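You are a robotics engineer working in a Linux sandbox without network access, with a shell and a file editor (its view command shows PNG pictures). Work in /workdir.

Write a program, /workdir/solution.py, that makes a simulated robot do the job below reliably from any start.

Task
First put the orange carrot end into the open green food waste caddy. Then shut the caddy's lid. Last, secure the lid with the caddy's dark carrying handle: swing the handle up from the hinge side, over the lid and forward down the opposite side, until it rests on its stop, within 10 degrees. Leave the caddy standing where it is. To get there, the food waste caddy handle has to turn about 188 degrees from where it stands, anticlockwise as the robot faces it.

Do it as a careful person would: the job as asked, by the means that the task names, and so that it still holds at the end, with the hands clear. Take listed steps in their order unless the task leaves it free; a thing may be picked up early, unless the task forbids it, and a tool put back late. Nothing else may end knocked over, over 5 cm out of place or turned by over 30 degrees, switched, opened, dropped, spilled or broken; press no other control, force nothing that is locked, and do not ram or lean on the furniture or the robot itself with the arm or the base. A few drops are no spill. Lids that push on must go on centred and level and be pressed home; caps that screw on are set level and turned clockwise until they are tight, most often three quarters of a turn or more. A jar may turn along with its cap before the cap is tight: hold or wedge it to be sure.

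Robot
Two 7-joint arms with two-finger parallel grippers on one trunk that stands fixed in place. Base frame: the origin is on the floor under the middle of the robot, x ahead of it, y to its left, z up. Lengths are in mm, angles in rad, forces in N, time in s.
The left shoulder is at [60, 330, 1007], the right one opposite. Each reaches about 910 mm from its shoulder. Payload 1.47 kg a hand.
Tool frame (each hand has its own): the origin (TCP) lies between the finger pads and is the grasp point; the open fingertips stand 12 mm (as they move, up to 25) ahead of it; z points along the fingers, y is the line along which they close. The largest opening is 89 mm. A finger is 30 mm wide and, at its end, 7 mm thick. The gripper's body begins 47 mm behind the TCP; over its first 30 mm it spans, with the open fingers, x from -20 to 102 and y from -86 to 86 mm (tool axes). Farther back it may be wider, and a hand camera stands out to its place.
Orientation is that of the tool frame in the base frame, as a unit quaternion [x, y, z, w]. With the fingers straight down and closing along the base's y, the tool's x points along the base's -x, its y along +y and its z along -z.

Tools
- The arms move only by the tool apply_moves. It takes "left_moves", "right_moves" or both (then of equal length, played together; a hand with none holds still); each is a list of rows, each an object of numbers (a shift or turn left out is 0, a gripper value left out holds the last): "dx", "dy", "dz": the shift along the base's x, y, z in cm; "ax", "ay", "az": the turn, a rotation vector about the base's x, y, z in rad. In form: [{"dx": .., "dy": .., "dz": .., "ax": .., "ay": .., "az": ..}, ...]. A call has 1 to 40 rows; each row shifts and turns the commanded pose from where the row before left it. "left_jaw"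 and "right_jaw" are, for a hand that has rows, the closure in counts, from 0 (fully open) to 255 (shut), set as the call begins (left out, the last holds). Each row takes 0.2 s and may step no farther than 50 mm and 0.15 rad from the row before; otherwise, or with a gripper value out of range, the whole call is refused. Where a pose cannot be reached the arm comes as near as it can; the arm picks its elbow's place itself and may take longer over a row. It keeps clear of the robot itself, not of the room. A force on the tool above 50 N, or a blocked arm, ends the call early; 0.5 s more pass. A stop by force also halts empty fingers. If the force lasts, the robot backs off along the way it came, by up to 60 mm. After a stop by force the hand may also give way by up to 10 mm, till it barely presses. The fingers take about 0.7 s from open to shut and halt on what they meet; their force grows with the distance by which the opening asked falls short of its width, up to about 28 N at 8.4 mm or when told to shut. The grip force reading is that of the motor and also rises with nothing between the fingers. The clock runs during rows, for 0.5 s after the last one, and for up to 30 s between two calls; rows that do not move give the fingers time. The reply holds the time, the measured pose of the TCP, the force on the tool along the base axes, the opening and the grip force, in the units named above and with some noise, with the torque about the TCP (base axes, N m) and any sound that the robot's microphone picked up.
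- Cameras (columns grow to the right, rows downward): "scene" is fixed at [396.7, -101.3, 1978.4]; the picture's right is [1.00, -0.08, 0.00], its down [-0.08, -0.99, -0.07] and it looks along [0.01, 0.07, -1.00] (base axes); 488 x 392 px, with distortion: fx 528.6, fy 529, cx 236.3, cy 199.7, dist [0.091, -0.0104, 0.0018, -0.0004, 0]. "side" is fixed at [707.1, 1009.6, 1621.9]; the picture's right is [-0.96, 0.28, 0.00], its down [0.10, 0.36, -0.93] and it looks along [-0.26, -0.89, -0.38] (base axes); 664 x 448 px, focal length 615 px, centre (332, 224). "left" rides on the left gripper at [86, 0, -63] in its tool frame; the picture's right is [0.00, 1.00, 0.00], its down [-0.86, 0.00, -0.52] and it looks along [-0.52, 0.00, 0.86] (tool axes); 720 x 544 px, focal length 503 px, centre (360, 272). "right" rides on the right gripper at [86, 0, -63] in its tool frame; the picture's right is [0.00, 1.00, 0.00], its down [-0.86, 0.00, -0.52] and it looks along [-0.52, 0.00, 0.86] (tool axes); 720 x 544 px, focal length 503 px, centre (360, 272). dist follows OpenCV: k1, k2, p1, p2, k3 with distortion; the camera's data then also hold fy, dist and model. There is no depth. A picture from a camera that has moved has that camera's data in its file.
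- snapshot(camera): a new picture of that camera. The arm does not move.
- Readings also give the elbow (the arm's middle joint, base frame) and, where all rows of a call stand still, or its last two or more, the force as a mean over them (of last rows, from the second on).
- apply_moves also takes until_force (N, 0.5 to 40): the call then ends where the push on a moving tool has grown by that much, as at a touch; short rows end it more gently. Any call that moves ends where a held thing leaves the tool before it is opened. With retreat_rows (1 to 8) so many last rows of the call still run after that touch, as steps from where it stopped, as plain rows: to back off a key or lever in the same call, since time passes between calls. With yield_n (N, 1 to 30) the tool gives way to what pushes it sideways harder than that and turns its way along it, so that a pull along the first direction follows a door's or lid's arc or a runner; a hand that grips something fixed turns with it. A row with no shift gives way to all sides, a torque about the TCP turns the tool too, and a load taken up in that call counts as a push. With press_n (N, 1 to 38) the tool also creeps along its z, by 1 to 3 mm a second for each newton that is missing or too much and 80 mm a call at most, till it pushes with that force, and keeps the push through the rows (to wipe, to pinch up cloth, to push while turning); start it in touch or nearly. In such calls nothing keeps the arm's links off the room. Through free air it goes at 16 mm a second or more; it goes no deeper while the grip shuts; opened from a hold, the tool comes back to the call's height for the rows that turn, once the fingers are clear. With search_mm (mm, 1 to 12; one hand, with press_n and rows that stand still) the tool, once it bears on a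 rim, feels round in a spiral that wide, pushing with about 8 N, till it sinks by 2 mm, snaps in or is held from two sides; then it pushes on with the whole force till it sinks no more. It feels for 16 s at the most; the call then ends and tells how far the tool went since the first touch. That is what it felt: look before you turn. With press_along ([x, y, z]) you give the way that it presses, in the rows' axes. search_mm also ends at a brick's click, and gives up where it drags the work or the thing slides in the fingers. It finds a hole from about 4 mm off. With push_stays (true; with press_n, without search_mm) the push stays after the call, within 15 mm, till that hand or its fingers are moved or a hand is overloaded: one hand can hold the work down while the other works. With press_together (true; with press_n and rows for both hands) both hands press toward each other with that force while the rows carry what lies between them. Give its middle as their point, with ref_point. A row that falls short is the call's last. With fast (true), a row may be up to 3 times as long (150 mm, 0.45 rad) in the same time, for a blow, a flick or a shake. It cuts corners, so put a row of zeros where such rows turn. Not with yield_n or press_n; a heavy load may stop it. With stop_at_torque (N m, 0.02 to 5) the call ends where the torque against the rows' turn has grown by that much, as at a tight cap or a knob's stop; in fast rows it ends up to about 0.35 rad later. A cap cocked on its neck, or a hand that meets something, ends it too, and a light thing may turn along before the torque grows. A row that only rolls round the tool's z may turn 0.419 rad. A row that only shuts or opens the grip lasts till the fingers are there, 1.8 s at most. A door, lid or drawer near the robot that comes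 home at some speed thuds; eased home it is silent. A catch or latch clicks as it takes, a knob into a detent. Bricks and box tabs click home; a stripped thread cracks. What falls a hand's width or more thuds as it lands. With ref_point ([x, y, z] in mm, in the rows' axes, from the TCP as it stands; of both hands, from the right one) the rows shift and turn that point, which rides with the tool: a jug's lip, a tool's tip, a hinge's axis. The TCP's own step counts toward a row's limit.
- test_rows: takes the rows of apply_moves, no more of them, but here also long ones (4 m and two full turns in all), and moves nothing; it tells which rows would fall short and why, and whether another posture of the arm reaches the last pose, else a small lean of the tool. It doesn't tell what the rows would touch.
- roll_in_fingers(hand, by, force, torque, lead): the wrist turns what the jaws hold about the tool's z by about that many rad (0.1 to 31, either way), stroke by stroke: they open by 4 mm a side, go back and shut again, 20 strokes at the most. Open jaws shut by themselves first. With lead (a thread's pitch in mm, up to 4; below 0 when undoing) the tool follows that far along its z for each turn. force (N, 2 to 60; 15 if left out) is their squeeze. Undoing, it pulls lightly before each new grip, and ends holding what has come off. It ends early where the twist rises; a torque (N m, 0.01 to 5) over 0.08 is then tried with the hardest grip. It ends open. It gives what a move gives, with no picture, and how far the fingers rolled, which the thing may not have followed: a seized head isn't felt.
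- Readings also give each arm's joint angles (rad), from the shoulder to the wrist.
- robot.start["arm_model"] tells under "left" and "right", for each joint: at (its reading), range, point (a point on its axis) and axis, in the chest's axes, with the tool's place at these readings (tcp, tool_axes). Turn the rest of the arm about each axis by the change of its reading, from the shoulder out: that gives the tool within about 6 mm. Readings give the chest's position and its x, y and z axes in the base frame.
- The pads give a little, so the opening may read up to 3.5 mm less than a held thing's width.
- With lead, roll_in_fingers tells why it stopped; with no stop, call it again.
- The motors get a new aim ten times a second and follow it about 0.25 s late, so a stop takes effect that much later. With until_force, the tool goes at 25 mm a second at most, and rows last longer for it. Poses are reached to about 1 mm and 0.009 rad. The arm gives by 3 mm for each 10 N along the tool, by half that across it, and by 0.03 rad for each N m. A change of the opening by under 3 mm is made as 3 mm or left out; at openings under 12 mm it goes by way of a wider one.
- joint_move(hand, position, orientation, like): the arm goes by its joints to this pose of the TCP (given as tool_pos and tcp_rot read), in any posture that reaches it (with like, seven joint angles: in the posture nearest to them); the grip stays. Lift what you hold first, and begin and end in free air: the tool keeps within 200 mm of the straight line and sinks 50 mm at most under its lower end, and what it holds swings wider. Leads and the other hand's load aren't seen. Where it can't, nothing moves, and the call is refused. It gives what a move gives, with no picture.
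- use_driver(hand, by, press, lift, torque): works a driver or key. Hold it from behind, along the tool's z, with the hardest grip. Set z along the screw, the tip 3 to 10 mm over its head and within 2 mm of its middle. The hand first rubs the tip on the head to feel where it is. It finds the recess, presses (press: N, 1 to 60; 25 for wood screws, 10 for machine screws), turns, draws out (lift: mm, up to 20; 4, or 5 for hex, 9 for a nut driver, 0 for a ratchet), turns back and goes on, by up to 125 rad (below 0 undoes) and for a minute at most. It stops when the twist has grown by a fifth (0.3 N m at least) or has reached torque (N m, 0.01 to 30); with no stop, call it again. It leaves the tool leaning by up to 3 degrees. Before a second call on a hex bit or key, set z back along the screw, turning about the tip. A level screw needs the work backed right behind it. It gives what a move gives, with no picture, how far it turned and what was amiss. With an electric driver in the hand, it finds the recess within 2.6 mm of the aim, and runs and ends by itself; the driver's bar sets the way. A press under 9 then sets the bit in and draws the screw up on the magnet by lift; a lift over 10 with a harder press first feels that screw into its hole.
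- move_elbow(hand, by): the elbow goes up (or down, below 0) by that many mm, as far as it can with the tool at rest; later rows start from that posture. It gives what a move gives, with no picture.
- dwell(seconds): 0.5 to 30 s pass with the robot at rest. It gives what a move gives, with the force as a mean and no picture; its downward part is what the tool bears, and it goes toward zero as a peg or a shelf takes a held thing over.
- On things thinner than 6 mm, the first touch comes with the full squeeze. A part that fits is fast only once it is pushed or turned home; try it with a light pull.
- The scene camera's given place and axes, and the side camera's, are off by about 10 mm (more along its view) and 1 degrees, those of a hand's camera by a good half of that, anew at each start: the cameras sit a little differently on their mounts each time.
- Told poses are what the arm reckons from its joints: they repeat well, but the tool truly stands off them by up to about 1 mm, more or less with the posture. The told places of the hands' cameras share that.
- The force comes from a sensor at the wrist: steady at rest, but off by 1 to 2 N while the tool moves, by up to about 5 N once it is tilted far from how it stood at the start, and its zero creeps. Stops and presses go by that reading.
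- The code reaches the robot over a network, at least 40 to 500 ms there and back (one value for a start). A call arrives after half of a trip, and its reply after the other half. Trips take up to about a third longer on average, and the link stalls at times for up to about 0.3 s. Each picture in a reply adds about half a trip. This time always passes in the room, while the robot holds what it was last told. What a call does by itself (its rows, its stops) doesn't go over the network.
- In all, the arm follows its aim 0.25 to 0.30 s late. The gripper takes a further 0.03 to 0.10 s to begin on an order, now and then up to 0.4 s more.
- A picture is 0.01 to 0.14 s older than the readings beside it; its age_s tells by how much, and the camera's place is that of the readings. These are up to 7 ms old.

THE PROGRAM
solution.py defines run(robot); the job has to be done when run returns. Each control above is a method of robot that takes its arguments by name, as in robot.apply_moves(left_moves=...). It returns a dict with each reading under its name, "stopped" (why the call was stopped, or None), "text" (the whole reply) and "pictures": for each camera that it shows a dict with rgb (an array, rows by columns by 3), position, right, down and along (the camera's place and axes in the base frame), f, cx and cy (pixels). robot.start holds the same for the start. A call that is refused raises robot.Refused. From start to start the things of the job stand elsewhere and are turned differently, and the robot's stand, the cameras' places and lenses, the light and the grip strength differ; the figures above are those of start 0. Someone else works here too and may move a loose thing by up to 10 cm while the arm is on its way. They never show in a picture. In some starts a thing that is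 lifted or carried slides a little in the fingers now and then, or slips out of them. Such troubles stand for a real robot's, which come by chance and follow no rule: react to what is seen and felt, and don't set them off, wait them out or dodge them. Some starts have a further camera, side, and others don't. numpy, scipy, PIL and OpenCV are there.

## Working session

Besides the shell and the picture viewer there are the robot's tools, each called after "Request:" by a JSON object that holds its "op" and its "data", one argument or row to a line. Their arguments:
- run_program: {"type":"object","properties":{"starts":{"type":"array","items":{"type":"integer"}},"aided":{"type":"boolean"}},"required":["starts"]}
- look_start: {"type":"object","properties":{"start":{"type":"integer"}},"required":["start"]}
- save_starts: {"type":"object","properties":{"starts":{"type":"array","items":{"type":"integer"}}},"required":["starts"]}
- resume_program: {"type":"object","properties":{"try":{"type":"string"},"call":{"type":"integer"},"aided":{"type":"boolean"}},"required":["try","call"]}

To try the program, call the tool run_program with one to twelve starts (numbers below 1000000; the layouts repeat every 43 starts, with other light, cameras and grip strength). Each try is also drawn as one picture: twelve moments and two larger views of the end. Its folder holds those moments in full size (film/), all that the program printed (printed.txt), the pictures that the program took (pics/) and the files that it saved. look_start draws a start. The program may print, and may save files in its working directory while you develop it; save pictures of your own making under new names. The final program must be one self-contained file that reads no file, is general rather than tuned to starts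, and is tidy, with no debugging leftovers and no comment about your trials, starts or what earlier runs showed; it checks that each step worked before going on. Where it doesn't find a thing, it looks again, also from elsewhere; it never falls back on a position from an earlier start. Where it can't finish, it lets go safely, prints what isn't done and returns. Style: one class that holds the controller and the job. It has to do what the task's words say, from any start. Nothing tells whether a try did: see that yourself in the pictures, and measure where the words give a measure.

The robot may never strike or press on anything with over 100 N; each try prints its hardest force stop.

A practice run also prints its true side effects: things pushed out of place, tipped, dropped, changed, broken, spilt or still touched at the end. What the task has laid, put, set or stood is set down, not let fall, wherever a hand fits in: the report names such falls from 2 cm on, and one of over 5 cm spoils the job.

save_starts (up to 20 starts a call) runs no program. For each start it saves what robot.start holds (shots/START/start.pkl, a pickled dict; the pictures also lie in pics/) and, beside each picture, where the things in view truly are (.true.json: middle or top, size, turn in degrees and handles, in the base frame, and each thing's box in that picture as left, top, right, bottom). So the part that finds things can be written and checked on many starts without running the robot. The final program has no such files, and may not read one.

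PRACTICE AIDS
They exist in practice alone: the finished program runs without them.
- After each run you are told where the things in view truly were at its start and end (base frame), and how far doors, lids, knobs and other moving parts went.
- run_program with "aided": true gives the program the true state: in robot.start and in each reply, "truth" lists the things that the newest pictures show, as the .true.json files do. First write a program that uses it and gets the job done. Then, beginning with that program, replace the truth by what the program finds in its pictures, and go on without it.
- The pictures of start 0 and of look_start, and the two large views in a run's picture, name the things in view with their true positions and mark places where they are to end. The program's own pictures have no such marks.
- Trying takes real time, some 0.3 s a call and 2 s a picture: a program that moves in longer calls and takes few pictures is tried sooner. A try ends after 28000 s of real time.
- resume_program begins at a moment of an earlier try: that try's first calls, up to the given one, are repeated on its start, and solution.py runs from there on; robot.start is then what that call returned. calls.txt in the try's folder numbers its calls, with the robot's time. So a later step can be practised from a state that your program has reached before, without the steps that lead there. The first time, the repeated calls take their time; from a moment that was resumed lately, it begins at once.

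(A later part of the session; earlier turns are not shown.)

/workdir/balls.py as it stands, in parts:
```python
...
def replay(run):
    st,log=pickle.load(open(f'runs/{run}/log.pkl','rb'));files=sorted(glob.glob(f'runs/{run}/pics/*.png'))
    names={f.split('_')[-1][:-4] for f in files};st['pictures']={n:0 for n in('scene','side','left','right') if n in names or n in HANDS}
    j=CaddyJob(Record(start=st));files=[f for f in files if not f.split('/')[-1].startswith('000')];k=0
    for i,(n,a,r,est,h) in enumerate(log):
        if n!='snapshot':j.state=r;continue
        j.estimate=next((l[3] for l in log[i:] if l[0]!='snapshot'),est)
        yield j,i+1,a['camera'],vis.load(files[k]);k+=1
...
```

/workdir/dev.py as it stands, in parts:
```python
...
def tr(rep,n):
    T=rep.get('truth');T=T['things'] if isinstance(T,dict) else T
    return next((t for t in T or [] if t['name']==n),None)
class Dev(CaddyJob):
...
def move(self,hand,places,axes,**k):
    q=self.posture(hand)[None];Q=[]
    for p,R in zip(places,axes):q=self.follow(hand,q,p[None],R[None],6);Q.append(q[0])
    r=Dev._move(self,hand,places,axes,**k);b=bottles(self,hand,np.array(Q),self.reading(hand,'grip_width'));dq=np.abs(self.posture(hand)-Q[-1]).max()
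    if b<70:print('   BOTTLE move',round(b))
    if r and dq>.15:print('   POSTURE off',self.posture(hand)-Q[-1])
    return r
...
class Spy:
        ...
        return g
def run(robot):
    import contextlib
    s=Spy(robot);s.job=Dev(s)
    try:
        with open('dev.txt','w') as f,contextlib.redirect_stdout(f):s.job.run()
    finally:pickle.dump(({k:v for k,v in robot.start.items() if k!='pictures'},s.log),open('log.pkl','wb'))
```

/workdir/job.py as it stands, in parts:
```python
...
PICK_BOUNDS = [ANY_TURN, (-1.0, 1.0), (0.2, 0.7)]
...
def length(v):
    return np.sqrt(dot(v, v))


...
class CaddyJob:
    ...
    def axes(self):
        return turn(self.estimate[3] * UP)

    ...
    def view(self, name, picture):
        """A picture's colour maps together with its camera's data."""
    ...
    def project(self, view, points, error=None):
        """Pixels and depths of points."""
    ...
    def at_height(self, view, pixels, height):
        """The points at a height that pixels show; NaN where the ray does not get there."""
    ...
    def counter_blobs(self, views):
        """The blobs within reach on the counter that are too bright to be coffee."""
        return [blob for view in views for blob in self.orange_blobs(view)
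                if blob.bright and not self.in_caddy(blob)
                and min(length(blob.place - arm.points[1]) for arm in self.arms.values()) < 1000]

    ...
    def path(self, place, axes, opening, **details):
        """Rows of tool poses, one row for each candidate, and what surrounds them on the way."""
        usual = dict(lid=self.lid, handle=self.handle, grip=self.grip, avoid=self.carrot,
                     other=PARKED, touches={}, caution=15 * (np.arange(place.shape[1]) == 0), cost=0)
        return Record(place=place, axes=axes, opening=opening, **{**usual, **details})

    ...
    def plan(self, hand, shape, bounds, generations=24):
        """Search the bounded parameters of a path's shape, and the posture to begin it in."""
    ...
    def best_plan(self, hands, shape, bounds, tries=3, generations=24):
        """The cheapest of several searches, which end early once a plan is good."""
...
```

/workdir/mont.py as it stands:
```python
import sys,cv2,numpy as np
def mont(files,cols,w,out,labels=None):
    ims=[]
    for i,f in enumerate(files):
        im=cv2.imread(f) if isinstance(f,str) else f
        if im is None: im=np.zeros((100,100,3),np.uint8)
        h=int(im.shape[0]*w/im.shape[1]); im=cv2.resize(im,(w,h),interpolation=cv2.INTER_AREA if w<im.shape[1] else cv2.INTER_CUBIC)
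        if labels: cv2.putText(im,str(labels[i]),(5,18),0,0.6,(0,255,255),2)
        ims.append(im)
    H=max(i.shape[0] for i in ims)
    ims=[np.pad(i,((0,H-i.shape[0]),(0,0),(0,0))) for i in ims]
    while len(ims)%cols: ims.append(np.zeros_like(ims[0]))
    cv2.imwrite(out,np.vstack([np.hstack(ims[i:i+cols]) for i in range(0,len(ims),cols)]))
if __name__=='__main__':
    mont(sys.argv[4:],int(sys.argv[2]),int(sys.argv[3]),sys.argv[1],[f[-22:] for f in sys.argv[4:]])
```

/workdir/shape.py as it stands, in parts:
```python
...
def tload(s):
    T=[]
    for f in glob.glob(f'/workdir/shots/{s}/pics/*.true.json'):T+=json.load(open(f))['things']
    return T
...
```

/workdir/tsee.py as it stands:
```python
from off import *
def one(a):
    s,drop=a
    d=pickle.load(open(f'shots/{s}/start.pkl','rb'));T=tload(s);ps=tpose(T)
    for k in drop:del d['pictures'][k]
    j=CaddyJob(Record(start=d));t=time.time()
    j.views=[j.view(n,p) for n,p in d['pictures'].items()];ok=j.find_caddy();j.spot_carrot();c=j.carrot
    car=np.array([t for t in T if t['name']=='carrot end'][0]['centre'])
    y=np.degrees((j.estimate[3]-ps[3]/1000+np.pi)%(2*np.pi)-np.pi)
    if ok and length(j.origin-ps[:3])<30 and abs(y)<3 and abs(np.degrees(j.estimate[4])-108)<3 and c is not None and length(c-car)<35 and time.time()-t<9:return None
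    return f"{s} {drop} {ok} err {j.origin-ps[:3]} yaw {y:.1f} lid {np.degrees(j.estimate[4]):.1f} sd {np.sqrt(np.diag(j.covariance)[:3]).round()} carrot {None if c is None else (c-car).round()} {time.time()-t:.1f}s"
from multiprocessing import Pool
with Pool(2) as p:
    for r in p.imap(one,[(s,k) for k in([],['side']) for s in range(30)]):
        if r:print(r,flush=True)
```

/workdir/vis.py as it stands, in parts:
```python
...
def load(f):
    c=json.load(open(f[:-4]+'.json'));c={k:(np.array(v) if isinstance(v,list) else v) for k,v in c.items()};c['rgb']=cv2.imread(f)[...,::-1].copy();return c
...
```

```bash
cd /workdir; python rep.py 025 | grep -v "spot_carrot True\|pick_path right" | cut -c1-190; grep -h "carrot end" -c runs/02[345]*/dev.txt | tr '\n' ' '; grep -l "thud" runs/02[345]*/dev.txt; for d in runs/02[2345]*; do ls $d/pics | grep -c side; done | tr '\n' ' '; for s in $(seq 0 29); do ls shots/$s/pics | grep -c side.png; done | tr '\n' ' '
```

```text
== runs/025_start15 66
    81 apply_moves 10 ['heard: click'] 1129.8 [0.0, -0.1, 6.7]
[ 172.3] move right False miss [ 0.16  0.85 -7.14] F [-0.7 -0.1 -0.5] w 0.0 stop None [] (0.0s)
[ 227.5] measure_handle -4.689990732159391 (0.0s)
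== runs/025_start23 68
[  15.5] best_plan put_path left cost 2.8 fault 0.41 v [  0.    -0.5  -18.6    0.02  -0.39   2.15] q [ 0.02  0.65  1.01  0.93 -0.36  1.42  0.03] (8.5s)
[  15.5] best_plan put_path right cost 18.1 fault 2.20 v [  0.   -29.13   4.67  -0.11   0.34   3.93] q [-0.41  0.53  0.83  0.94 -0.05  1.73 -0.72] (41.5s)
[  15.5] best_plan put_path right cost 19.9 fault 3.45 v [  6.63   4.17 -40.05   0.07   0.09   2.04] q [-0.33  0.37  0.61  1.09 -0.11  1.58  1.07] (16.8s)
[  15.5] best_plan put_path right cost 10.2 fault 0.19 v [ 96.34   6.31 -32.56   0.07   0.4   -1.59] q [-0.32  0.45  0.4   0.99  0.25  1.64 -1.69] (8.2s)
    84 apply_moves 10 ['heard: click'] 1129.3 [0.4, 0.1, 6.4]
[ 208.5] move right False miss [ 0.31  0.83 -7.04] F [-0.2  0.4  0.1] w 0.0 stop None [] (0.0s)
[ 264.5] measure_handle -5.740420271940653 (0.0s)
== runs/025_start24 61
    72 apply_moves 10 ['heard: click'] 1128.4 [-0.5, 0.8, 7.0]
[ 224.2] measure_handle -5.296759259259245 (0.0s)
== runs/025_start25 60
    76 apply_moves 10 ['heard: click'] 1125.2 [0.0, 0.2, 9.0]
[ 155.4] move right False miss [-0.17  0.84 -6.08] F [ 0.3  0.3 -0.3] w 0.0 stop None [] (0.0s)
[ 205.1] measure_handle -5.182741116751252 (0.0s)
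== runs/025_start26 60
[  36.3] look ('left',) True o [582.86   5.26 900.28] yaw 222.8 lid 107.5 sd [1.4  0.77 1.69] | T [583.0, 2.0, 994.0] yaw -47.0 lid 108.0 h -94.0 (0.3s)
[  43.8] look ('left',) True o [582.8    4.73 900.29] yaw 223.0 lid 107.9 sd [0.8  0.76 0.99] | T [583.0, 2.0, 994.0] yaw -47.0 lid 108.0 h -94.0 (0.2s)
[  51.0] look ('left',) True o [582.9   5.1 900.3] yaw 222.7 lid 107.6 sd [0.94 0.86 0.99] | T [583.0, 2.0, 994.0] yaw -47.0 lid 108.0 h -94.0 (0.2s)
[  71.8] look ('left',) True o [582.82   4.96 900.3 ] yaw 222.8 lid 107.7 sd [0.9  0.91 0.99] | T [583.0, 2.0, 994.0] yaw -47.0 lid 108.0 h -94.0 (0.2s)
[  97.1] look ('left',) True o [582.88   4.75 900.33] yaw 222.8 lid 107.7 sd [0.9  0.89 0.99] | T [583.0, 2.0, 994.0] yaw -47.0 lid 108.0 h -94.0 (0.2s)
[ 113.3] look ('left',) True o [582.58   4.88 900.35] yaw 222.7 lid 107.7 sd [0.83 0.69 0.96] | T [583.0, 2.0, 994.0] yaw -47.0 lid 108.0 h -94.0 (0.3s)
    78 apply_moves 16 ['heard: click'] 1126.9 [0.1, -0.3, 16.5]
[ 166.8] move right False miss [  1.01  -0.24 -13.08] F [ 0.3 -0.1  0.5] w 0.0 stop None [] (0.0s)
[ 222.2] look ('left',) True o [584.81   6.76 900.68] yaw 221.4 lid -0.2 sd [0.64 0.6  0.47] | T [585.0, 4.0, 994.0] yaw -48.0 lid -0.0 h 94.0 (0.3s)
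[ 222.2] measure_handle -4.633986928104558 (0.0s)
== runs/025_start27 65
   MOVED 67 apply_moves food waste caddy [585.0, 8.0, 994.0] 54.0 -> [584.0, 11.0, 994.0] 54.0
   MOVED 68 apply_moves food waste caddy [584.0, 11.0, 994.0] 54.0 -> [583.0, 13.0, 994.0] 53.0
    84 apply_moves 10 ['heard: click'] 1130.1 [0.6, 0.1, 6.1]
[ 233.6] measure_handle -5.8179901616303455 (0.0s)
== runs/025_start28 64
   REFUSED joint_move it found no way there; nothing moved
    82 apply_moves 10 ['heard: click'] 1129.4 [0.5, 1.5, 7.3]
[ 170.5] move right False miss [ 0.02 -1.64 -7.16] F [ 0.1  0.3 -0.1] w 0.0 stop None [] (0.0s)
[ 218.1] measure_handle -6.529126213592219 (0.0s)
== runs/025_start29 62
    75 apply_moves 16 ['heard: click'] 1126.2 [-0.9, 0.7, 16.6]
[ 169.5] move left False miss [  0.6   -0.18 -12.38] F [0.1 0.  0.2] w 0.0 stop None [] (0.0s)
[ 220.6] measure_handle -4.544529262086498 (0.0s)
1 1 1 1 1 1 1 1 1 1 1 1 1 1 1 1 1 1 1 1 1 1 28 26 30 26 26 30 26 26 26 26 28 26 26 28 30 26 26 26 26 28 26 28 26 26 26 26 26 26 1 1 1 1 1 1 1 1 1 1 1 1 1 1 1 1 1 1 1 1 1 1 1 1 1 1 1 1 1 1 
```

Request:
{"op": "save_starts", "data": {
  "starts": [43,87,131,218,434,994,2156,4307,21508,43009,86010,215011,430012,860013,989014,58,102,146,190,277]
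}}

```text
shots/43: start.pkl, pics/000_scene.true.json, pics/000_right.true.json, pics/000_left.true.json, pics/000_side.true.json
shots/87: start.pkl, pics/000_scene.true.json, pics/000_right.true.json, pics/000_left.true.json, pics/000_side.true.json
shots/131: start.pkl, pics/000_scene.true.json, pics/000_right.true.json, pics/000_left.true.json, pics/000_side.true.json
shots/218: start.pkl, pics/000_scene.true.json, pics/000_right.true.json, pics/000_left.true.json, pics/000_side.true.json
shots/434: start.pkl, pics/000_scene.true.json, pics/000_right.true.json, pics/000_left.true.json, pics/000_side.true.json
shots/994: start.pkl, pics/000_scene.true.json, pics/000_right.true.json, pics/000_left.true.json, pics/000_side.true.json
shots/2156: start.pkl, pics/000_scene.true.json, pics/000_right.true.json, pics/000_left.true.json, pics/000_side.true.json
shots/4307: start.pkl, pics/000_scene.true.json, pics/000_right.true.json, pics/000_left.true.json, pics/000_side.true.json
shots/21508: start.pkl, pics/000_scene.true.json, pics/000_right.true.json, pics/000_left.true.json, pics/000_side.true.json
shots/43009: start.pkl, pics/000_scene.true.json, pics/000_right.true.json, pics/000_left.true.json, pics/000_side.true.json
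shots/86010: start.pkl, pics/000_scene.true.json, pics/000_right.true.json, pics/000_left.true.json, pics/000_side.true.json
shots/215011: start.pkl, pics/000_scene.true.json, pics/000_right.true.json, pics/000_left.true.json, pics/000_side.true.json
shots/430012: start.pkl, pics/000_scene.true.json, pics/000_right.true.json, pics/000_left.true.json, pics/000_side.true.json
shots/860013: start.pkl, pics/000_scene.true.json, pics/000_right.true.json, pics/000_left.true.json, pics/000_side.true.json
shots/989014: start.pkl, pics/000_scene.true.json, pics/000_right.true.json, pics/000_left.true.json, pics/000_side.true.json
shots/58: start.pkl, pics/000_scene.true.json, pics/000_right.true.json, pics/000_left.true.json, pics/000_side.true.json
shots/102: start.pkl, pics/000_scene.true.json, pics/000_right.true.json, pics/000_left.true.json, pics/000_side.true.json
shots/146: start.pkl, pics/000_scene.true.json, pics/000_right.true.json, pics/000_left.true.json, pics/000_side.true.json
shots/190: start.pkl, pics/000_scene.true.json, pics/000_right.true.json, pics/000_left.true.json, pics/000_side.true.json
shots/277: start.pkl, pics/000_scene.true.json, pics/000_right.true.json, pics/000_left.true.json, pics/000_side.true.json
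```

```bash
cd /workdir; sed -i 's/for s in range(30)\]/for s in eval(sys.argv[1])]/' tsee.py; timeout 560 python tsee.py '[43, 87, 131, 218, 434, 994, 2156, 4307, 21508, 43009, 86010, 215011, 430012, 860013, 989014, 58, 102, 146, 190, 277]'; python - <<'E'
import cv2,sys
sys.path.insert(0,'/workdir')
from mont import mont
S=[43, 87, 131, 218, 434, 994, 2156, 4307, 21508, 43009, 86010, 215011, 430012, 860013, 989014, 58, 102, 146, 190, 277]
mont([cv2.imread(f'/workdir/shots/{s}/pics/000_scene.png') for s in S],5,300,'/workdir/view/a.png')
E
```

```text
102 ['side'] True err [ 2.92  0.44 -4.09] yaw -0.1 lid 108.0 sd [6. 5. 6.] carrot None 3.1s
```

View /workdir/view/a.png

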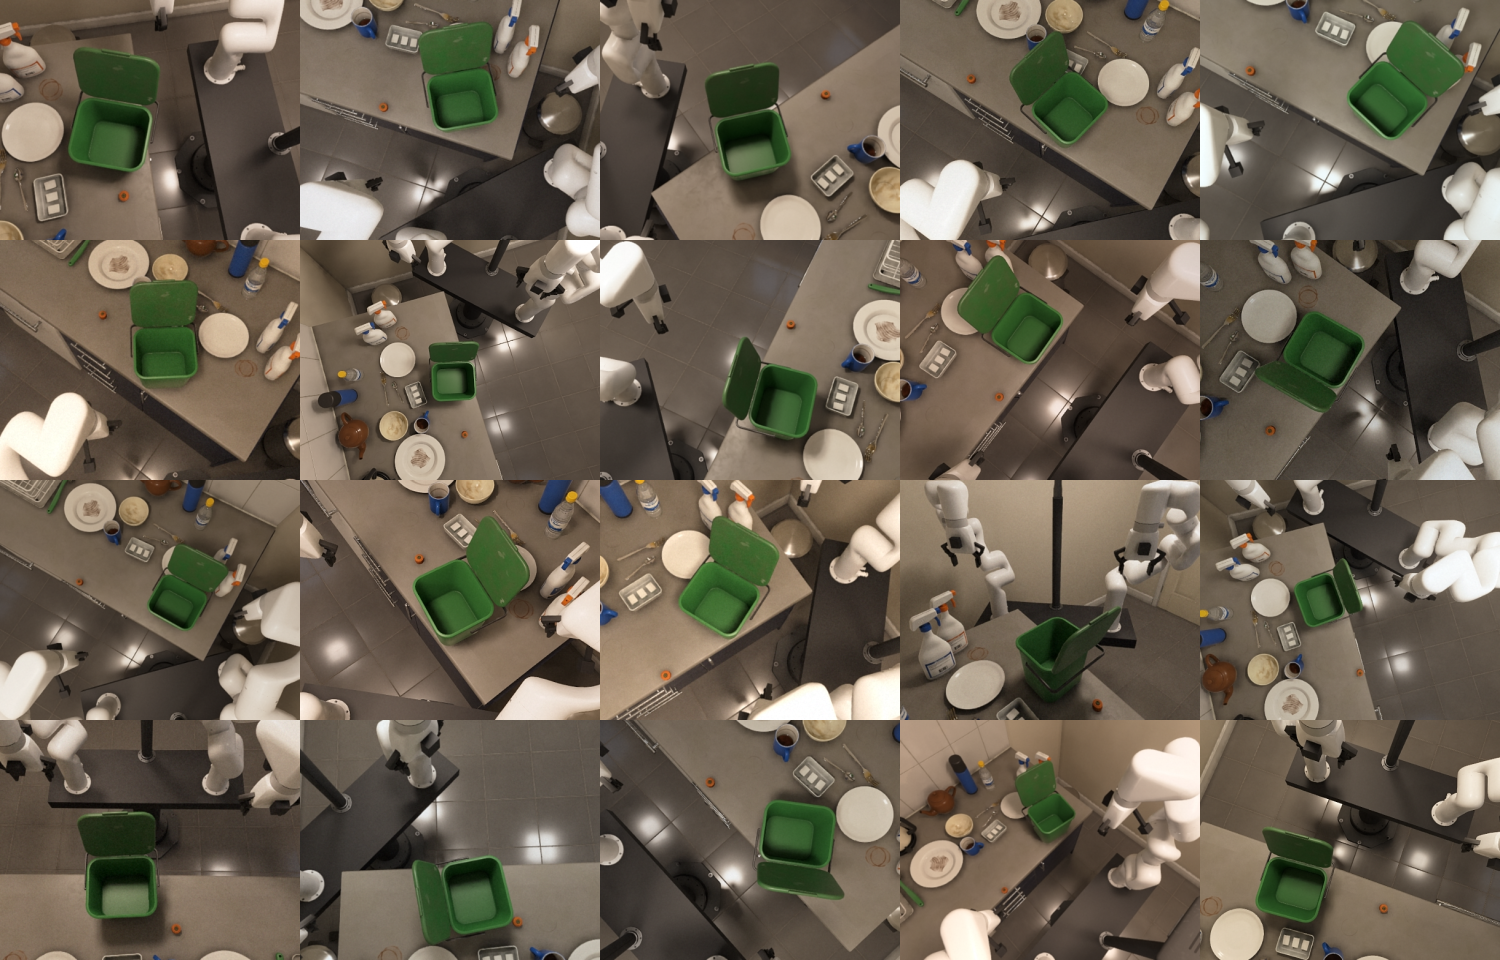

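```bash
cd /workdir; python - <<'E'
s=open('dev.py').read()
a=s.index('def run(robot):')
s=s[:a]+'''def inject(s,modes):
    j=s.job;done=set()
    def once(m):
        if m in modes and m not in done:done.add(m);print('INJECT',m);return True
    lu=j.line_up
    def line_up(plan,*a,**k):
        n=plan.shape.__name__
        if n=='pick_path' and once('carrot'):
            j.carrot=j.carrot+[-40,80,0];plan=j.best_plan([plan.hand],j.pick_path,PICK_BOUNDS)
        if n=='put_path' and once('slip'):
            j.state=s.apply_moves(**{plan.hand+'_moves':[{'dx':0.}]*5,plan.hand+'_jaw':120});j.state=s.apply_moves(**{plan.hand+'_moves':[{'dx':0.}]*5,plan.hand+'_jaw':255})
        if n=='put_path' and 'noput' in modes:return None
        if n=='<lambda>' and once('caddy'):
            j.estimate[:2]+=[-30,45];plan=j.plan(plan.hand,plan.shape,plan.bounds,36)
        return lu(plan,*a,**k)
    j.line_up=line_up
    tc=j.trace
    def trace(path,steps,**k):
        n=len(path.place)
        if n==27 and steps==slice(None) and once('handle'):tc(path,slice(0,13),**k);j.move(path.hand,[path.place[12]-80*path.axes[12][:,2]],[path.axes[12]]);return True
        if n==20 and steps==slice(None) and once('lid'):tc(path,slice(0,6),**k);return False
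        if n==8 and steps==slice(0,4) and once('miss'):path=Record(**vars(path));path.place=path.place+45*path.axes[0][:,0]*[1,1,0]
        return tc(path,steps,**k)
    j.trace=trace
def run(robot):
    import contextlib
    s=Spy(robot);c=tr(robot.start,'food waste caddy');modes=eval(open('/workdir/inject.txt').read()).get(c and int(c['centre'][0]),'').split()
    if 'noside' in modes:s.start=dict(robot.start,pictures={k:v for k,v in robot.start['pictures'].items() if k!='side'})
    s.job=Dev(s);inject(s,modes)
    try:
        with open('dev.txt','w') as f,contextlib.redirect_stdout(f):print('MODES',modes);s.job.run()
    finally:pickle.dump(({k:v for k,v in robot.start.items() if k!='pictures'},s.log),open('log.pkl','wb'))
'''
open('dev.py','w').write(s)
E
python - <<'E'
import sys;sys.path.insert(0,'/workdir')
from shape import tload
M={102:'noside carrot',860013:'noside slip',2156:'noside caddy handle',190:'noside miss lid',218:'noside noput'}
D={}
for s,m in M.items():
    c=[t for t in tload(s) if t['name']=='food waste caddy'][0]['centre'];D[int(c[0])]=m
open('/workdir/inject.txt','w').write(repr(D));print(D)
E
```

```text
{576: 'noside carrot', 588: 'noside slip', 684: 'noside caddy handle', 548: 'noside noput'}
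```

Request:
{"op": "run_program", "data": {
  "starts": [102,860013,2156,190,218],
  "aided": true
}}

```text
start 102: the program ran to its end; ended at 270 s after 118 calls; force stops 0; side effects: none; picture: runs/027_start102/film.png
truly, at the start (base frame, mm): carrot end middle [744.0, 113.0, 912.0], turned 51.0 degrees; food waste caddy middle [576.0, 71.0, 994.0], turned 144.0 degrees; food waste caddy lid middle [499.0, -35.0, 1179.0], turned to 108.0 degrees (shut 0.0, open 108.0); food waste caddy handle middle [521.0, -5.0, 1053.0], turned to -94.0 degrees (shut -94.0, open 94.0); spray bottle trigger middle [458.0, -354.0, 1125.0], turned to -0.0 degrees (shut 0.0, open 20.0); limescale spray trigger middle [573.0, -352.0, 1125.0], turned to -0.0 degrees (shut 0.0, open 20.0); spray bottle middle [488.0, -375.0, 1035.0], turned -35.0 degrees; limescale spray middle [601.0, -375.0, 1035.0], turned -39.0 degrees
truly, at the end (base frame, mm): carrot end middle [549.0, 81.0, 916.0], turned 52.0 degrees; food waste caddy middle [576.0, 69.0, 994.0], turned 145.0 degrees; food waste caddy lid middle [576.0, 70.0, 1095.0], turned to -0.0 degrees (shut 0.0, open 108.0); food waste caddy handle middle [630.0, 146.0, 1053.0], turned to 94.0 degrees (shut -94.0, open 94.0); spray bottle trigger middle [458.0, -354.0, 1125.0], turned to -0.0 degrees (shut 0.0, open 20.0); spray bottle middle [488.0, -375.0, 1035.0], turned -35.0 degrees
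truly, parts that move: food waste caddy lid turns from 0 (shut) to 108 (open) degrees: 108 at the start, -0 to 108 on the way, -0 at the end; food waste caddy handle turns from -94 (shut) to 94 (open) degrees: -94 at the start, -94 to 94 on the way, 94 at the end; spray bottle trigger turns from 0 (shut) to 20 (open) degrees: -0 at the start, -0 to -0 on the way, -0 at the end; limescale spray trigger turns from 0 (shut) to 20 (open) degrees: -0 at the start, -0 to -0 on the way, -0 at the end; top kitchen unit drawer slides from 0 (shut) to 460 (open) mm: 0 at the start, 0 to 0 on the way, 0 at the end

start 860013: the program ran to its end; ended at 302 s after 130 calls; force stops 0; side effects: none; picture: runs/027_start860013/film.png
truly, at the start (base frame, mm): carrot end middle [685.0, 207.0, 912.0], turned -68.0 degrees; food waste caddy middle [588.0, 54.0, 994.0], turned -41.0 degrees; food waste caddy lid middle [674.0, 152.0, 1179.0], turned to 108.0 degrees (shut 0.0, open 108.0); food waste caddy handle middle [650.0, 125.0, 1053.0], turned to -94.0 degrees (shut -94.0, open 94.0); spray bottle trigger middle [458.0, -354.0, 1125.0], turned to -0.0 degrees (shut 0.0, open 20.0); limescale spray trigger middle [573.0, -352.0, 1125.0], turned to -0.0 degrees (shut 0.0, open 20.0); spray bottle middle [488.0, -375.0, 1035.0], turned -35.0 degrees; limescale spray middle [601.0, -375.0, 1035.0], turned -39.0 degrees
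truly, at the end (base frame, mm): carrot end middle [608.0, 47.0, 916.0], turned 103.0 degrees; food waste caddy middle [590.0, 55.0, 994.0], turned -43.0 degrees; food waste caddy lid middle [589.0, 55.0, 1095.0], turned to -0.0 degrees (shut 0.0, open 108.0); food waste caddy handle middle [527.0, -14.0, 1053.0], turned to 94.0 degrees (shut -94.0, open 94.0); spray bottle trigger middle [458.0, -354.0, 1125.0], turned to -0.0 degrees (shut 0.0, open 20.0); limescale spray trigger middle [573.0, -352.0, 1125.0], turned to -0.0 degrees (shut 0.0, open 20.0); spray bottle middle [488.0, -375.0, 1035.0], turned -35.0 degrees; limescale spray middle [601.0, -375.0, 1035.0], turned -39.0 degrees
truly, parts that move: food waste caddy lid turns from 0 (shut) to 108 (open) degrees: 108 at the start, -0 to 108 on the way, -0 at the end; food waste caddy handle turns from -94 (shut) to 94 (open) degrees: -94 at the start, -94 to 94 on the way, 94 at the end; spray bottle trigger turns from 0 (shut) to 20 (open) degrees: -0 at the start, -0 to -0 on the way, -0 at the end; limescale spray trigger turns from 0 (shut) to 20 (open) degrees: -0 at the start, -0 to -0 on the way, -0 at the end; top kitchen unit drawer slides from 0 (shut) to 460 (open) mm: 0 at the start, 0 to 0 on the way, 0 at the end

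start 2156: the program ran to its end; ended at 273 s after 113 calls; force stops 0; side effects: none; picture: runs/027_start2156/film.png
truly, at the start (base frame, mm): carrot end middle [911.0, 315.0, 912.0], turned 19.0 degrees; food waste caddy middle [684.0, 113.0, 994.0], turned 121.0 degrees; food waste caddy lid middle [573.0, 46.0, 1179.0], turned to 108.0 degrees (shut 0.0, open 108.0); food waste caddy handle middle [604.0, 65.0, 1053.0], turned to -94.0 degrees (shut -94.0, open 94.0); spray bottle trigger middle [529.0, -354.0, 1125.0], turned to -0.0 degrees (shut 0.0, open 20.0); spray bottle middle [559.0, -375.0, 1035.0], turned -35.0 degrees; limescale spray middle [672.0, -375.0, 1035.0], turned -39.0 degrees
truly, at the end (base frame, mm): carrot end middle [674.0, 124.0, 916.0], turned -76.0 degrees; food waste caddy middle [685.0, 113.0, 994.0], turned 120.0 degrees; food waste caddy lid middle [686.0, 113.0, 1095.0], turned to -0.0 degrees (shut 0.0, open 108.0); food waste caddy handle middle [766.0, 160.0, 1053.0], turned to 94.0 degrees (shut -94.0, open 94.0); spray bottle trigger middle [529.0, -354.0, 1125.0], turned to -0.0 degrees (shut 0.0, open 20.0); spray bottle middle [559.0, -375.0, 1035.0], turned -35.0 degrees
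truly, parts that move: food waste caddy lid turns from 0 (shut) to 108 (open) degrees: 108 at the start, -0 to 108 on the way, -0 at the end; food waste caddy handle turns from -94 (shut) to 94 (open) degrees: -94 at the start, -94 to 94 on the way, 94 at the end; spray bottle trigger turns from 0 (shut) to 20 (open) degrees: -0 at the start, -0 to -0 on the way, -0 at the end; limescale spray trigger turns from 0 (shut) to 20 (open) degrees: -0 at the start, -0 to -0 on the way, -0 at the end; top kitchen unit drawer slides from 0 (shut) to 460 (open) mm: 0 at the start, 0 to 0 on the way, 0 at the end; second kitchen unit drawer slides from 0 (shut) to 460 (open) mm: 0 at the start, 0 to 0 on the way, 0 at the end; kettle switch turns from 0 (shut) to 14 (open) degrees: 0 at the start, 0 to 0 on the way, 0 at the end

start 190: the program ran to its end; ended at 93 s after 41 calls; force stops 0; side effects: none; picture: runs/027_start190/film.png
truly, at the start (base frame, mm): carrot end middle [466.0, 217.0, 912.0], turned -38.0 degrees; food waste caddy middle [548.0, -227.0, 994.0], turned -101.0 degrees; food waste caddy lid middle [676.0, -251.0, 1179.0], turned to 108.0 degrees (shut 0.0, open 108.0); food waste caddy handle middle [640.0, -245.0, 1053.0], turned to -94.0 degrees (shut -94.0, open 94.0)
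truly, at the end (base frame, mm): carrot end middle [466.0, 218.0, 912.0], turned -40.0 degrees; food waste caddy middle [548.0, -227.0, 994.0], turned -101.0 degrees; food waste caddy lid middle [676.0, -251.0, 1179.0], turned to 108.0 degrees (shut 0.0, open 108.0); food waste caddy handle middle [640.0, -245.0, 1053.0], turned to -94.0 degrees (shut -94.0, open 94.0)
truly, parts that move: food waste caddy lid turns from 0 (shut) to 108 (open) degrees: 108 at the start, 108 to 108 on the way, 108 at the end; food waste caddy handle turns from -94 (shut) to 94 (open) degrees: -94 at the start, -94 to -94 on the way, -94 at the end; top kitchen unit drawer slides from 0 (shut) to 460 (open) mm: 0 at the start, 0 to 0 on the way, 0 at the end; second kitchen unit drawer slides from 0 (shut) to 460 (open) mm: 0 at the start, 0 to 0 on the way, 0 at the end

start 218: the program ran to its end; ended at 105 s after 44 calls; force stops 0; side effects: none; picture: runs/027_start218/film.png
truly, at the start (base frame, mm): carrot end middle [800.0, 366.0, 912.0], turned -134.0 degrees; food waste caddy middle [548.0, 36.0, 994.0], turned -57.0 degrees; food waste caddy lid middle [657.0, 107.0, 1179.0], turned to 108.0 degrees (shut 0.0, open 108.0); food waste caddy handle middle [626.0, 87.0, 1053.0], turned to -94.0 degrees (shut -94.0, open 94.0); spray bottle trigger middle [458.0, -354.0, 1125.0], turned to -0.0 degrees (shut 0.0, open 20.0); limescale spray trigger middle [573.0, -352.0, 1125.0], turned to -0.0 degrees (shut 0.0, open 20.0); spray bottle middle [488.0, -375.0, 1035.0], turned -35.0 degrees; limescale spray middle [601.0, -375.0, 1035.0], turned -39.0 degrees
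truly, at the end (base frame, mm): carrot end middle [800.0, 366.0, 912.0], turned -134.0 degrees; food waste caddy middle [548.0, 36.0, 994.0], turned -57.0 degrees; food waste caddy lid middle [657.0, 107.0, 1179.0], turned to 108.0 degrees (shut 0.0, open 108.0); food waste caddy handle middle [626.0, 87.0, 1053.0], turned to -94.0 degrees (shut -94.0, open 94.0); spray bottle trigger middle [458.0, -354.0, 1125.0], turned to -0.0 degrees (shut 0.0, open 20.0); limescale spray trigger middle [573.0, -352.0, 1125.0], turned to -0.0 degrees (shut 0.0, open 20.0); spray bottle middle [488.0, -375.0, 1035.0], turned -35.0 degrees; limescale spray middle [601.0, -375.0, 1035.0], turned -39.0 degrees
truly, parts that move: food waste caddy lid turns from 0 (shut) to 108 (open) degrees: 108 at the start, 108 to 108 on the way, 108 at the end; food waste caddy handle turns from -94 (shut) to 94 (open) degrees: -94 at the start, -94 to -94 on the way, -94 at the end; spray bottle trigger turns from 0 (shut) to 20 (open) degrees: -0 at the start, -0 to -0 on the way, -0 at the end; limescale spray trigger turns from 0 (shut) to 20 (open) degrees: -0 at the start, -0 to -0 on the way, -0 at the end; top kitchen unit drawer slides from 0 (shut) to 460 (open) mm: 0 at the start, 0 to 0 on the way, 0 at the end; second kitchen unit drawer slides from 0 (shut) to 460 (open) mm: 0 at the start, 0 to 0 on the way, 0 at the end
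```

```bash
cd /workdir; python rep.py 027 | grep -v "pick_path right" | cut -c1-190
```

```text
== runs/027_start102 87
MODES ['noside', 'carrot']
[  13.9] spot_carrot False None | T [744.0, 113.0, 912.0] (0.0s)
[  18.1] best_plan pick_path left cost 2.2 fault 0.27 v [ 1.68 -0.41  0.2 ] q [ 0.26  0.92 -0.41  0.61  0.73  1.58 -1.41] (2.6s)
[  49.9] best_plan pick_path left cost 2.2 fault 0.28 v [ 1.68 -0.41  0.2 ] q [ 0.24  0.91 -0.32  0.61  0.66  1.57 -1.39] (2.4s)
INJECT carrot
[  70.0] adapt FAILED (0.5s)
[  72.0] best_plan pick_path left cost 2.1 fault 0.26 v [ 1.7  -0.41  0.2 ] q [ 0.4   0.99 -0.91  0.61  1.15  1.7  -1.47] (2.5s)
[  72.0] best_plan pick_path left cost 2.1 fault 0.26 v [ 1.7  -0.41  0.2 ] q [ 0.4   0.99 -0.92  0.61  1.15  1.7  -1.47] (2.5s)
    97 apply_moves 10 ['heard: click'] 1129.3 [2.0, 0.3, 6.6]
[ 258.7] measure_handle -2.7715877437325727 (0.0s)
== runs/027_start190 34
MODES ['noside', 'noput']
Stopped, as the hand finds no way into the caddy. Not done: put the carrot end into the caddy; shut the lid; swing the handle onto its stop
== runs/027_start2156 79
MODES ['noside', 'caddy', 'handle']
[  14.3] spot_carrot True [907.7  305.89 911.34] | T [911.0, 315.0, 912.0] (0.0s)
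INJECT caddy
    81 apply_moves 10 ['heard: click'] 1129.5 [1.1, 0.0, 8.4]
[ 184.8] move left False miss [-0.25 -1.41 -9.63] F [ 0.3  0.2 -0.8] w 0.0 stop None [] (0.0s)
INJECT handle
[ 228.6] measure_handle 104.5000000000002 (0.0s)
[ 265.4] measure_handle -3.1085080147965294 (0.0s)
== runs/027_start218 36
MODES ['noside', 'noput']
[  18.4] spot_carrot True [783.54 360.92 920.92] | T [800.0, 366.0, 912.0] (0.0s)
Stopped, as the hand finds no way into the caddy. Not done: put the carrot end into the caddy; shut the lid; swing the handle onto its stop
== runs/027_start860013 88
MODES ['noside', 'slip']
[  17.9] best_plan pick_path left cost 3.4 fault 0.19 v [ 1.85 -0.5   0.2 ] q [-0.21  0.37  0.23  1.49  0.43  1.18 -1.44] (2.6s)
[  50.4] best_plan pick_path left cost 3.4 fault 0.20 v [ 1.84 -0.49  0.2 ] q [-0.39  0.4   0.47  1.5   0.32  1.14 -1.38] (2.7s)
INJECT slip
    106 apply_moves 10 ['heard: click'] 1127.9 [-0.2, -0.4, 6.3]
[ 294.9] measure_handle None (0.0s)
[ 298.1] measure_handle -4.472222222222206 (0.0s)
```

View /workdir/runs/027_start860013/film.png

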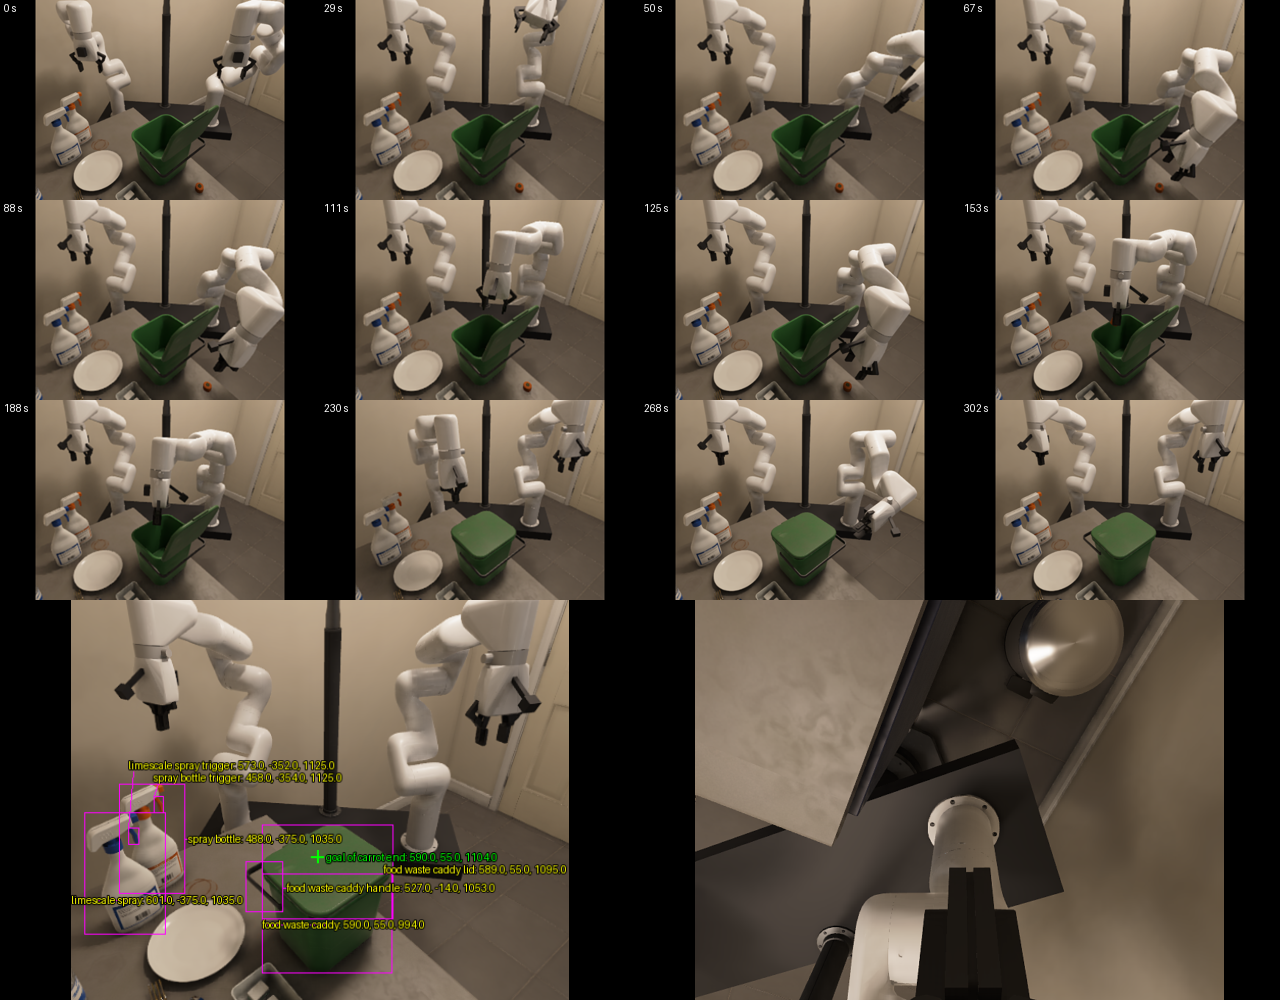

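```bash
cd /workdir; cat > sizes.py <<'E'
from off import *
from balls import replay
import job
R=[]
def one(run):
    out=[];st,log=pickle.load(open(f'runs/{run}/log.pkl','rb'))
    import dev
    car=dev.tr(st,'carrot end')
    if not car:return out
    car=np.array(car['centre'])
    for j,i,n,p in replay(run):
        v=j.view(n,p);orange=cv2.morphologyEx(np.uint8(v.orange),cv2.MORPH_CLOSE,np.ones((3,3)))
        for c in cv2.findContours(orange,cv2.RETR_EXTERNAL,cv2.CHAIN_APPROX_SIMPLE)[0]:
            hull=cv2.convexHull(c);m=cv2.moments(hull)
            if m['m00']<15:continue
            px=np.array([m['m10'],m['m01']])/m['m00'];pl=j.at_height(v,px,912)[0];sc=v.focal[0]/j.project(v,pl)[1];size=(2*np.sqrt(m['m00']/np.pi)+.5)/sc
            s,l=sorted(cv2.minAreaRect(hull)[1]);b=[b for b in j.counter_blobs([v]) if np.allclose(b.pixel,px)] if 24<size<46 and l<1.5*s else []
            if b:
                d=v.position-pl;out.append((run,i,n,length(pl-car)<30,size,l/s,np.degrees(np.arcsin(d[2]/length(d))),*pl[:2]))
    return out
from multiprocessing import Pool
with Pool(2) as p:R=sum(p.map(one,[d[5:] for d in sorted(glob.glob('runs/02[345]_*'))]),[])
T=np.array([r[4:7] for r in R if r[3]])
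for lo,hi in((0,25),(25,35),(35,50),(50,70),(70,91)):
    k=(T[:,2]>=lo)&(T[:,2]<hi)
    if k.any():print(lo,hi,k.sum(),np.percentile(T[k,0],[0,5,50,100]),np.percentile(T[k,1],[50,100]))
for r in R:
    if not r[3]:print(r[:3],np.array(r[4:]))
E
timeout 570 python sizes.py | cut -c1-120 | head -70
```

```text
0 25 3 [34.49 34.51 34.7  35.11] [1.07 1.07]
25 35 4 [34.52 34.53 34.61 34.69] [1. 1.]
35 50 76 [33.23 33.38 36.43 38.48] [1.11 1.29]
50 70 65 [31.52 33.87 35.99 39.8 ] [1.09 1.39]
70 91 50 [29.38 31.38 35.14 37.47] [1.07 1.46]
('023_start22', 11, 'scene') [  29.18    1.1    62.91  927.28 -221.44]
('023_start22', 12, 'side') [  29.58    1.29   18.18  582.37 -874.52]
('023_start22', 17, 'scene') [  29.26    1.1    62.84  929.95 -218.92]
('023_start22', 18, 'side') [  29.77    1.29   18.11  586.52 -882.88]
('023_start22', 24, 'scene') [  29.17    1.1    62.78  931.62 -218.27]
('023_start22', 25, 'side') [  29.76    1.29   18.12  592.35 -883.12]
('023_start22', 34, 'scene') [  29.17    1.1    62.79  931.29 -218.35]
('023_start22', 35, 'side') [  29.73    1.29   18.14  593.3  -881.56]
('023_start22', 45, 'scene') [  29.32    1.1    62.8   930.99 -218.41]
('023_start22', 46, 'side') [  29.77    1.29   18.12  593.14 -883.37]
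('023_start22', 52, 'scene') [  29.24    1.1    62.8   930.94 -218.43]
('023_start22', 53, 'side') [  29.8     1.29   18.11  593.05 -884.78]
('023_start22', 61, 'scene') [  29.17    1.1    62.78  931.55 -218.29]
('023_start22', 62, 'side') [  29.8     1.29   18.11  594.6  -884.98]
('023_start22', 67, 'scene') [  34.48    1.17   63.01  926.38 -216.17]
('023_start22', 75, 'scene') [  34.8     1.17   63.02  926.04 -216.52]
('023_start22', 83, 'scene') [  34.54    1.17   63.01  926.25 -216.78]
('023_start22', 102, 'scene') [  34.34    1.17   63.    926.57 -216.44]
('023_start3', 79, 'scene') [  35.44    1.43   61.08  532.41 -450.93]
('023_start5', 39, 'side') [  45.87    1.44   20.63  787.63 -485.75]
('023_start8', 11, 'scene') [  25.67    1.08   62.24  927.41 -294.47]
('023_start8', 17, 'scene') [  25.66    1.08   62.29  926.36 -292.56]
('023_start8', 26, 'scene') [  25.67    1.08   62.32  925.69 -292.43]
('023_start8', 33, 'scene') [  25.65    1.08   62.29  926.34 -293.67]
('023_start8', 40, 'scene') [  25.58    1.08   62.28  926.43 -294.48]
('023_start8', 52, 'scene') [  25.63    1.08   62.28  926.41 -294.43]
('023_start8', 59, 'scene') [  25.57    1.08   62.28  926.26 -294.45]
('023_start8', 66, 'scene') [  25.63    1.08   62.29  926.   -294.64]
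('023_start8', 72, 'scene') [  25.58    1.08   62.29  926.05 -294.39]
('023_start8', 81, 'scene') [  25.62    1.08   62.28  926.42 -294.56]
('023_start8', 88, 'scene') [  25.62    1.08   62.27  926.48 -294.54]
('023_start8', 98, 'scene') [  26.07    1.     62.27  926.62 -294.69]
('023_start8', 104, 'scene') [  25.58    1.08   62.26  926.79 -294.31]
('024_start12', 12, 'left') [  32.74    1.2    34.37  548.81 -669.68]
('024_start13', 69, 'side') [  30.71    1.29   22.72  -32.11 -680.63]
('024_start18', 10, 'scene') [  24.93    1.2    44.67  961.56 -556.02]
('024_start18', 15, 'scene') [  25.29    1.2    44.56  966.71 -556.85]
('024_start18', 22, 'scene') [  25.02    1.2    44.57  966.34 -556.79]
('024_start18', 29, 'scene') [  25.02    1.2    44.57  966.19 -556.89]
('024_start18', 41, 'scene') [  24.48    1.14   44.55  966.2  -557.52]
('024_start18', 48, 'scene') [  24.75    1.14   44.58  965.63 -556.97]
('024_start18', 58, 'scene') [  24.75    1.14   44.58  966.07 -556.48]
('024_start21', 30, 'left') [  45.47    1.47   28.79  590.87 -400.14]
('024_start21', 69, 'side') [  41.48    1.25   13.55 -390.97 -768.79]
('024_start21', 81, 'side') [  41.46    1.25   13.56 -390.06 -768.81]
('024_start21', 88, 'side') [  41.44    1.25   13.56 -388.97 -768.46]
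('024_start21', 99, 'side') [  41.76    1.25   13.56 -390.12 -768.39]
('024_start21', 105, 'side') [  41.72    1.25   13.57 -388.11 -767.38]
('025_start23', 24, 'left') [  35.62    1.4    30.23  987.25 -382.82]
('025_start24', 61, 'side') [  41.84    1.11   20.43  351.67 -893.76]
('025_start24', 61, 'side') [  25.65    1.2    19.34  232.73 -999.46]
('025_start24', 69, 'side') [  42.7     1.22   20.44  351.85 -891.97]
('025_start24', 76, 'side') [  42.7     1.22   20.45  351.94 -891.73]
('025_start24', 90, 'side') [  43.81    1.22   20.44  351.45 -892.32]
('025_start24', 90, 'side') [  25.87    1.2    19.35  233.7  -997.34]
('025_start24', 96, 'side') [  43.82    1.22   20.44  351.55 -892.81]
('025_start24', 96, 'side') [  25.64    1.2    19.35  233.87 -998.18]
('025_start25', 72, 'scene') [  29.62    1.18   55.41  550.6  -483.86]
('025_start25', 79, 'scene') [  32.71    1.38   55.51  549.43 -480.92]
('025_start26', 17, 'scene') [  25.14    1.48   78.16  481.3  -377.58]
('025_start26', 24, 'scene') [  24.72    1.48   78.13  481.71 -378.68]
('025_start26', 30, 'scene') [  24.71    1.48   78.13  481.74 -378.6 ]
('025_start26', 40, 'scene') [  24.71    1.48   78.14  481.68 -378.5 ]
('025_start26', 47, 'scene') [  25.07    1.48   78.16  481.63 -377.86]
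('025_start26', 54, 'scene') [  25.07    1.48   78.15  481.36 -377.83]
```

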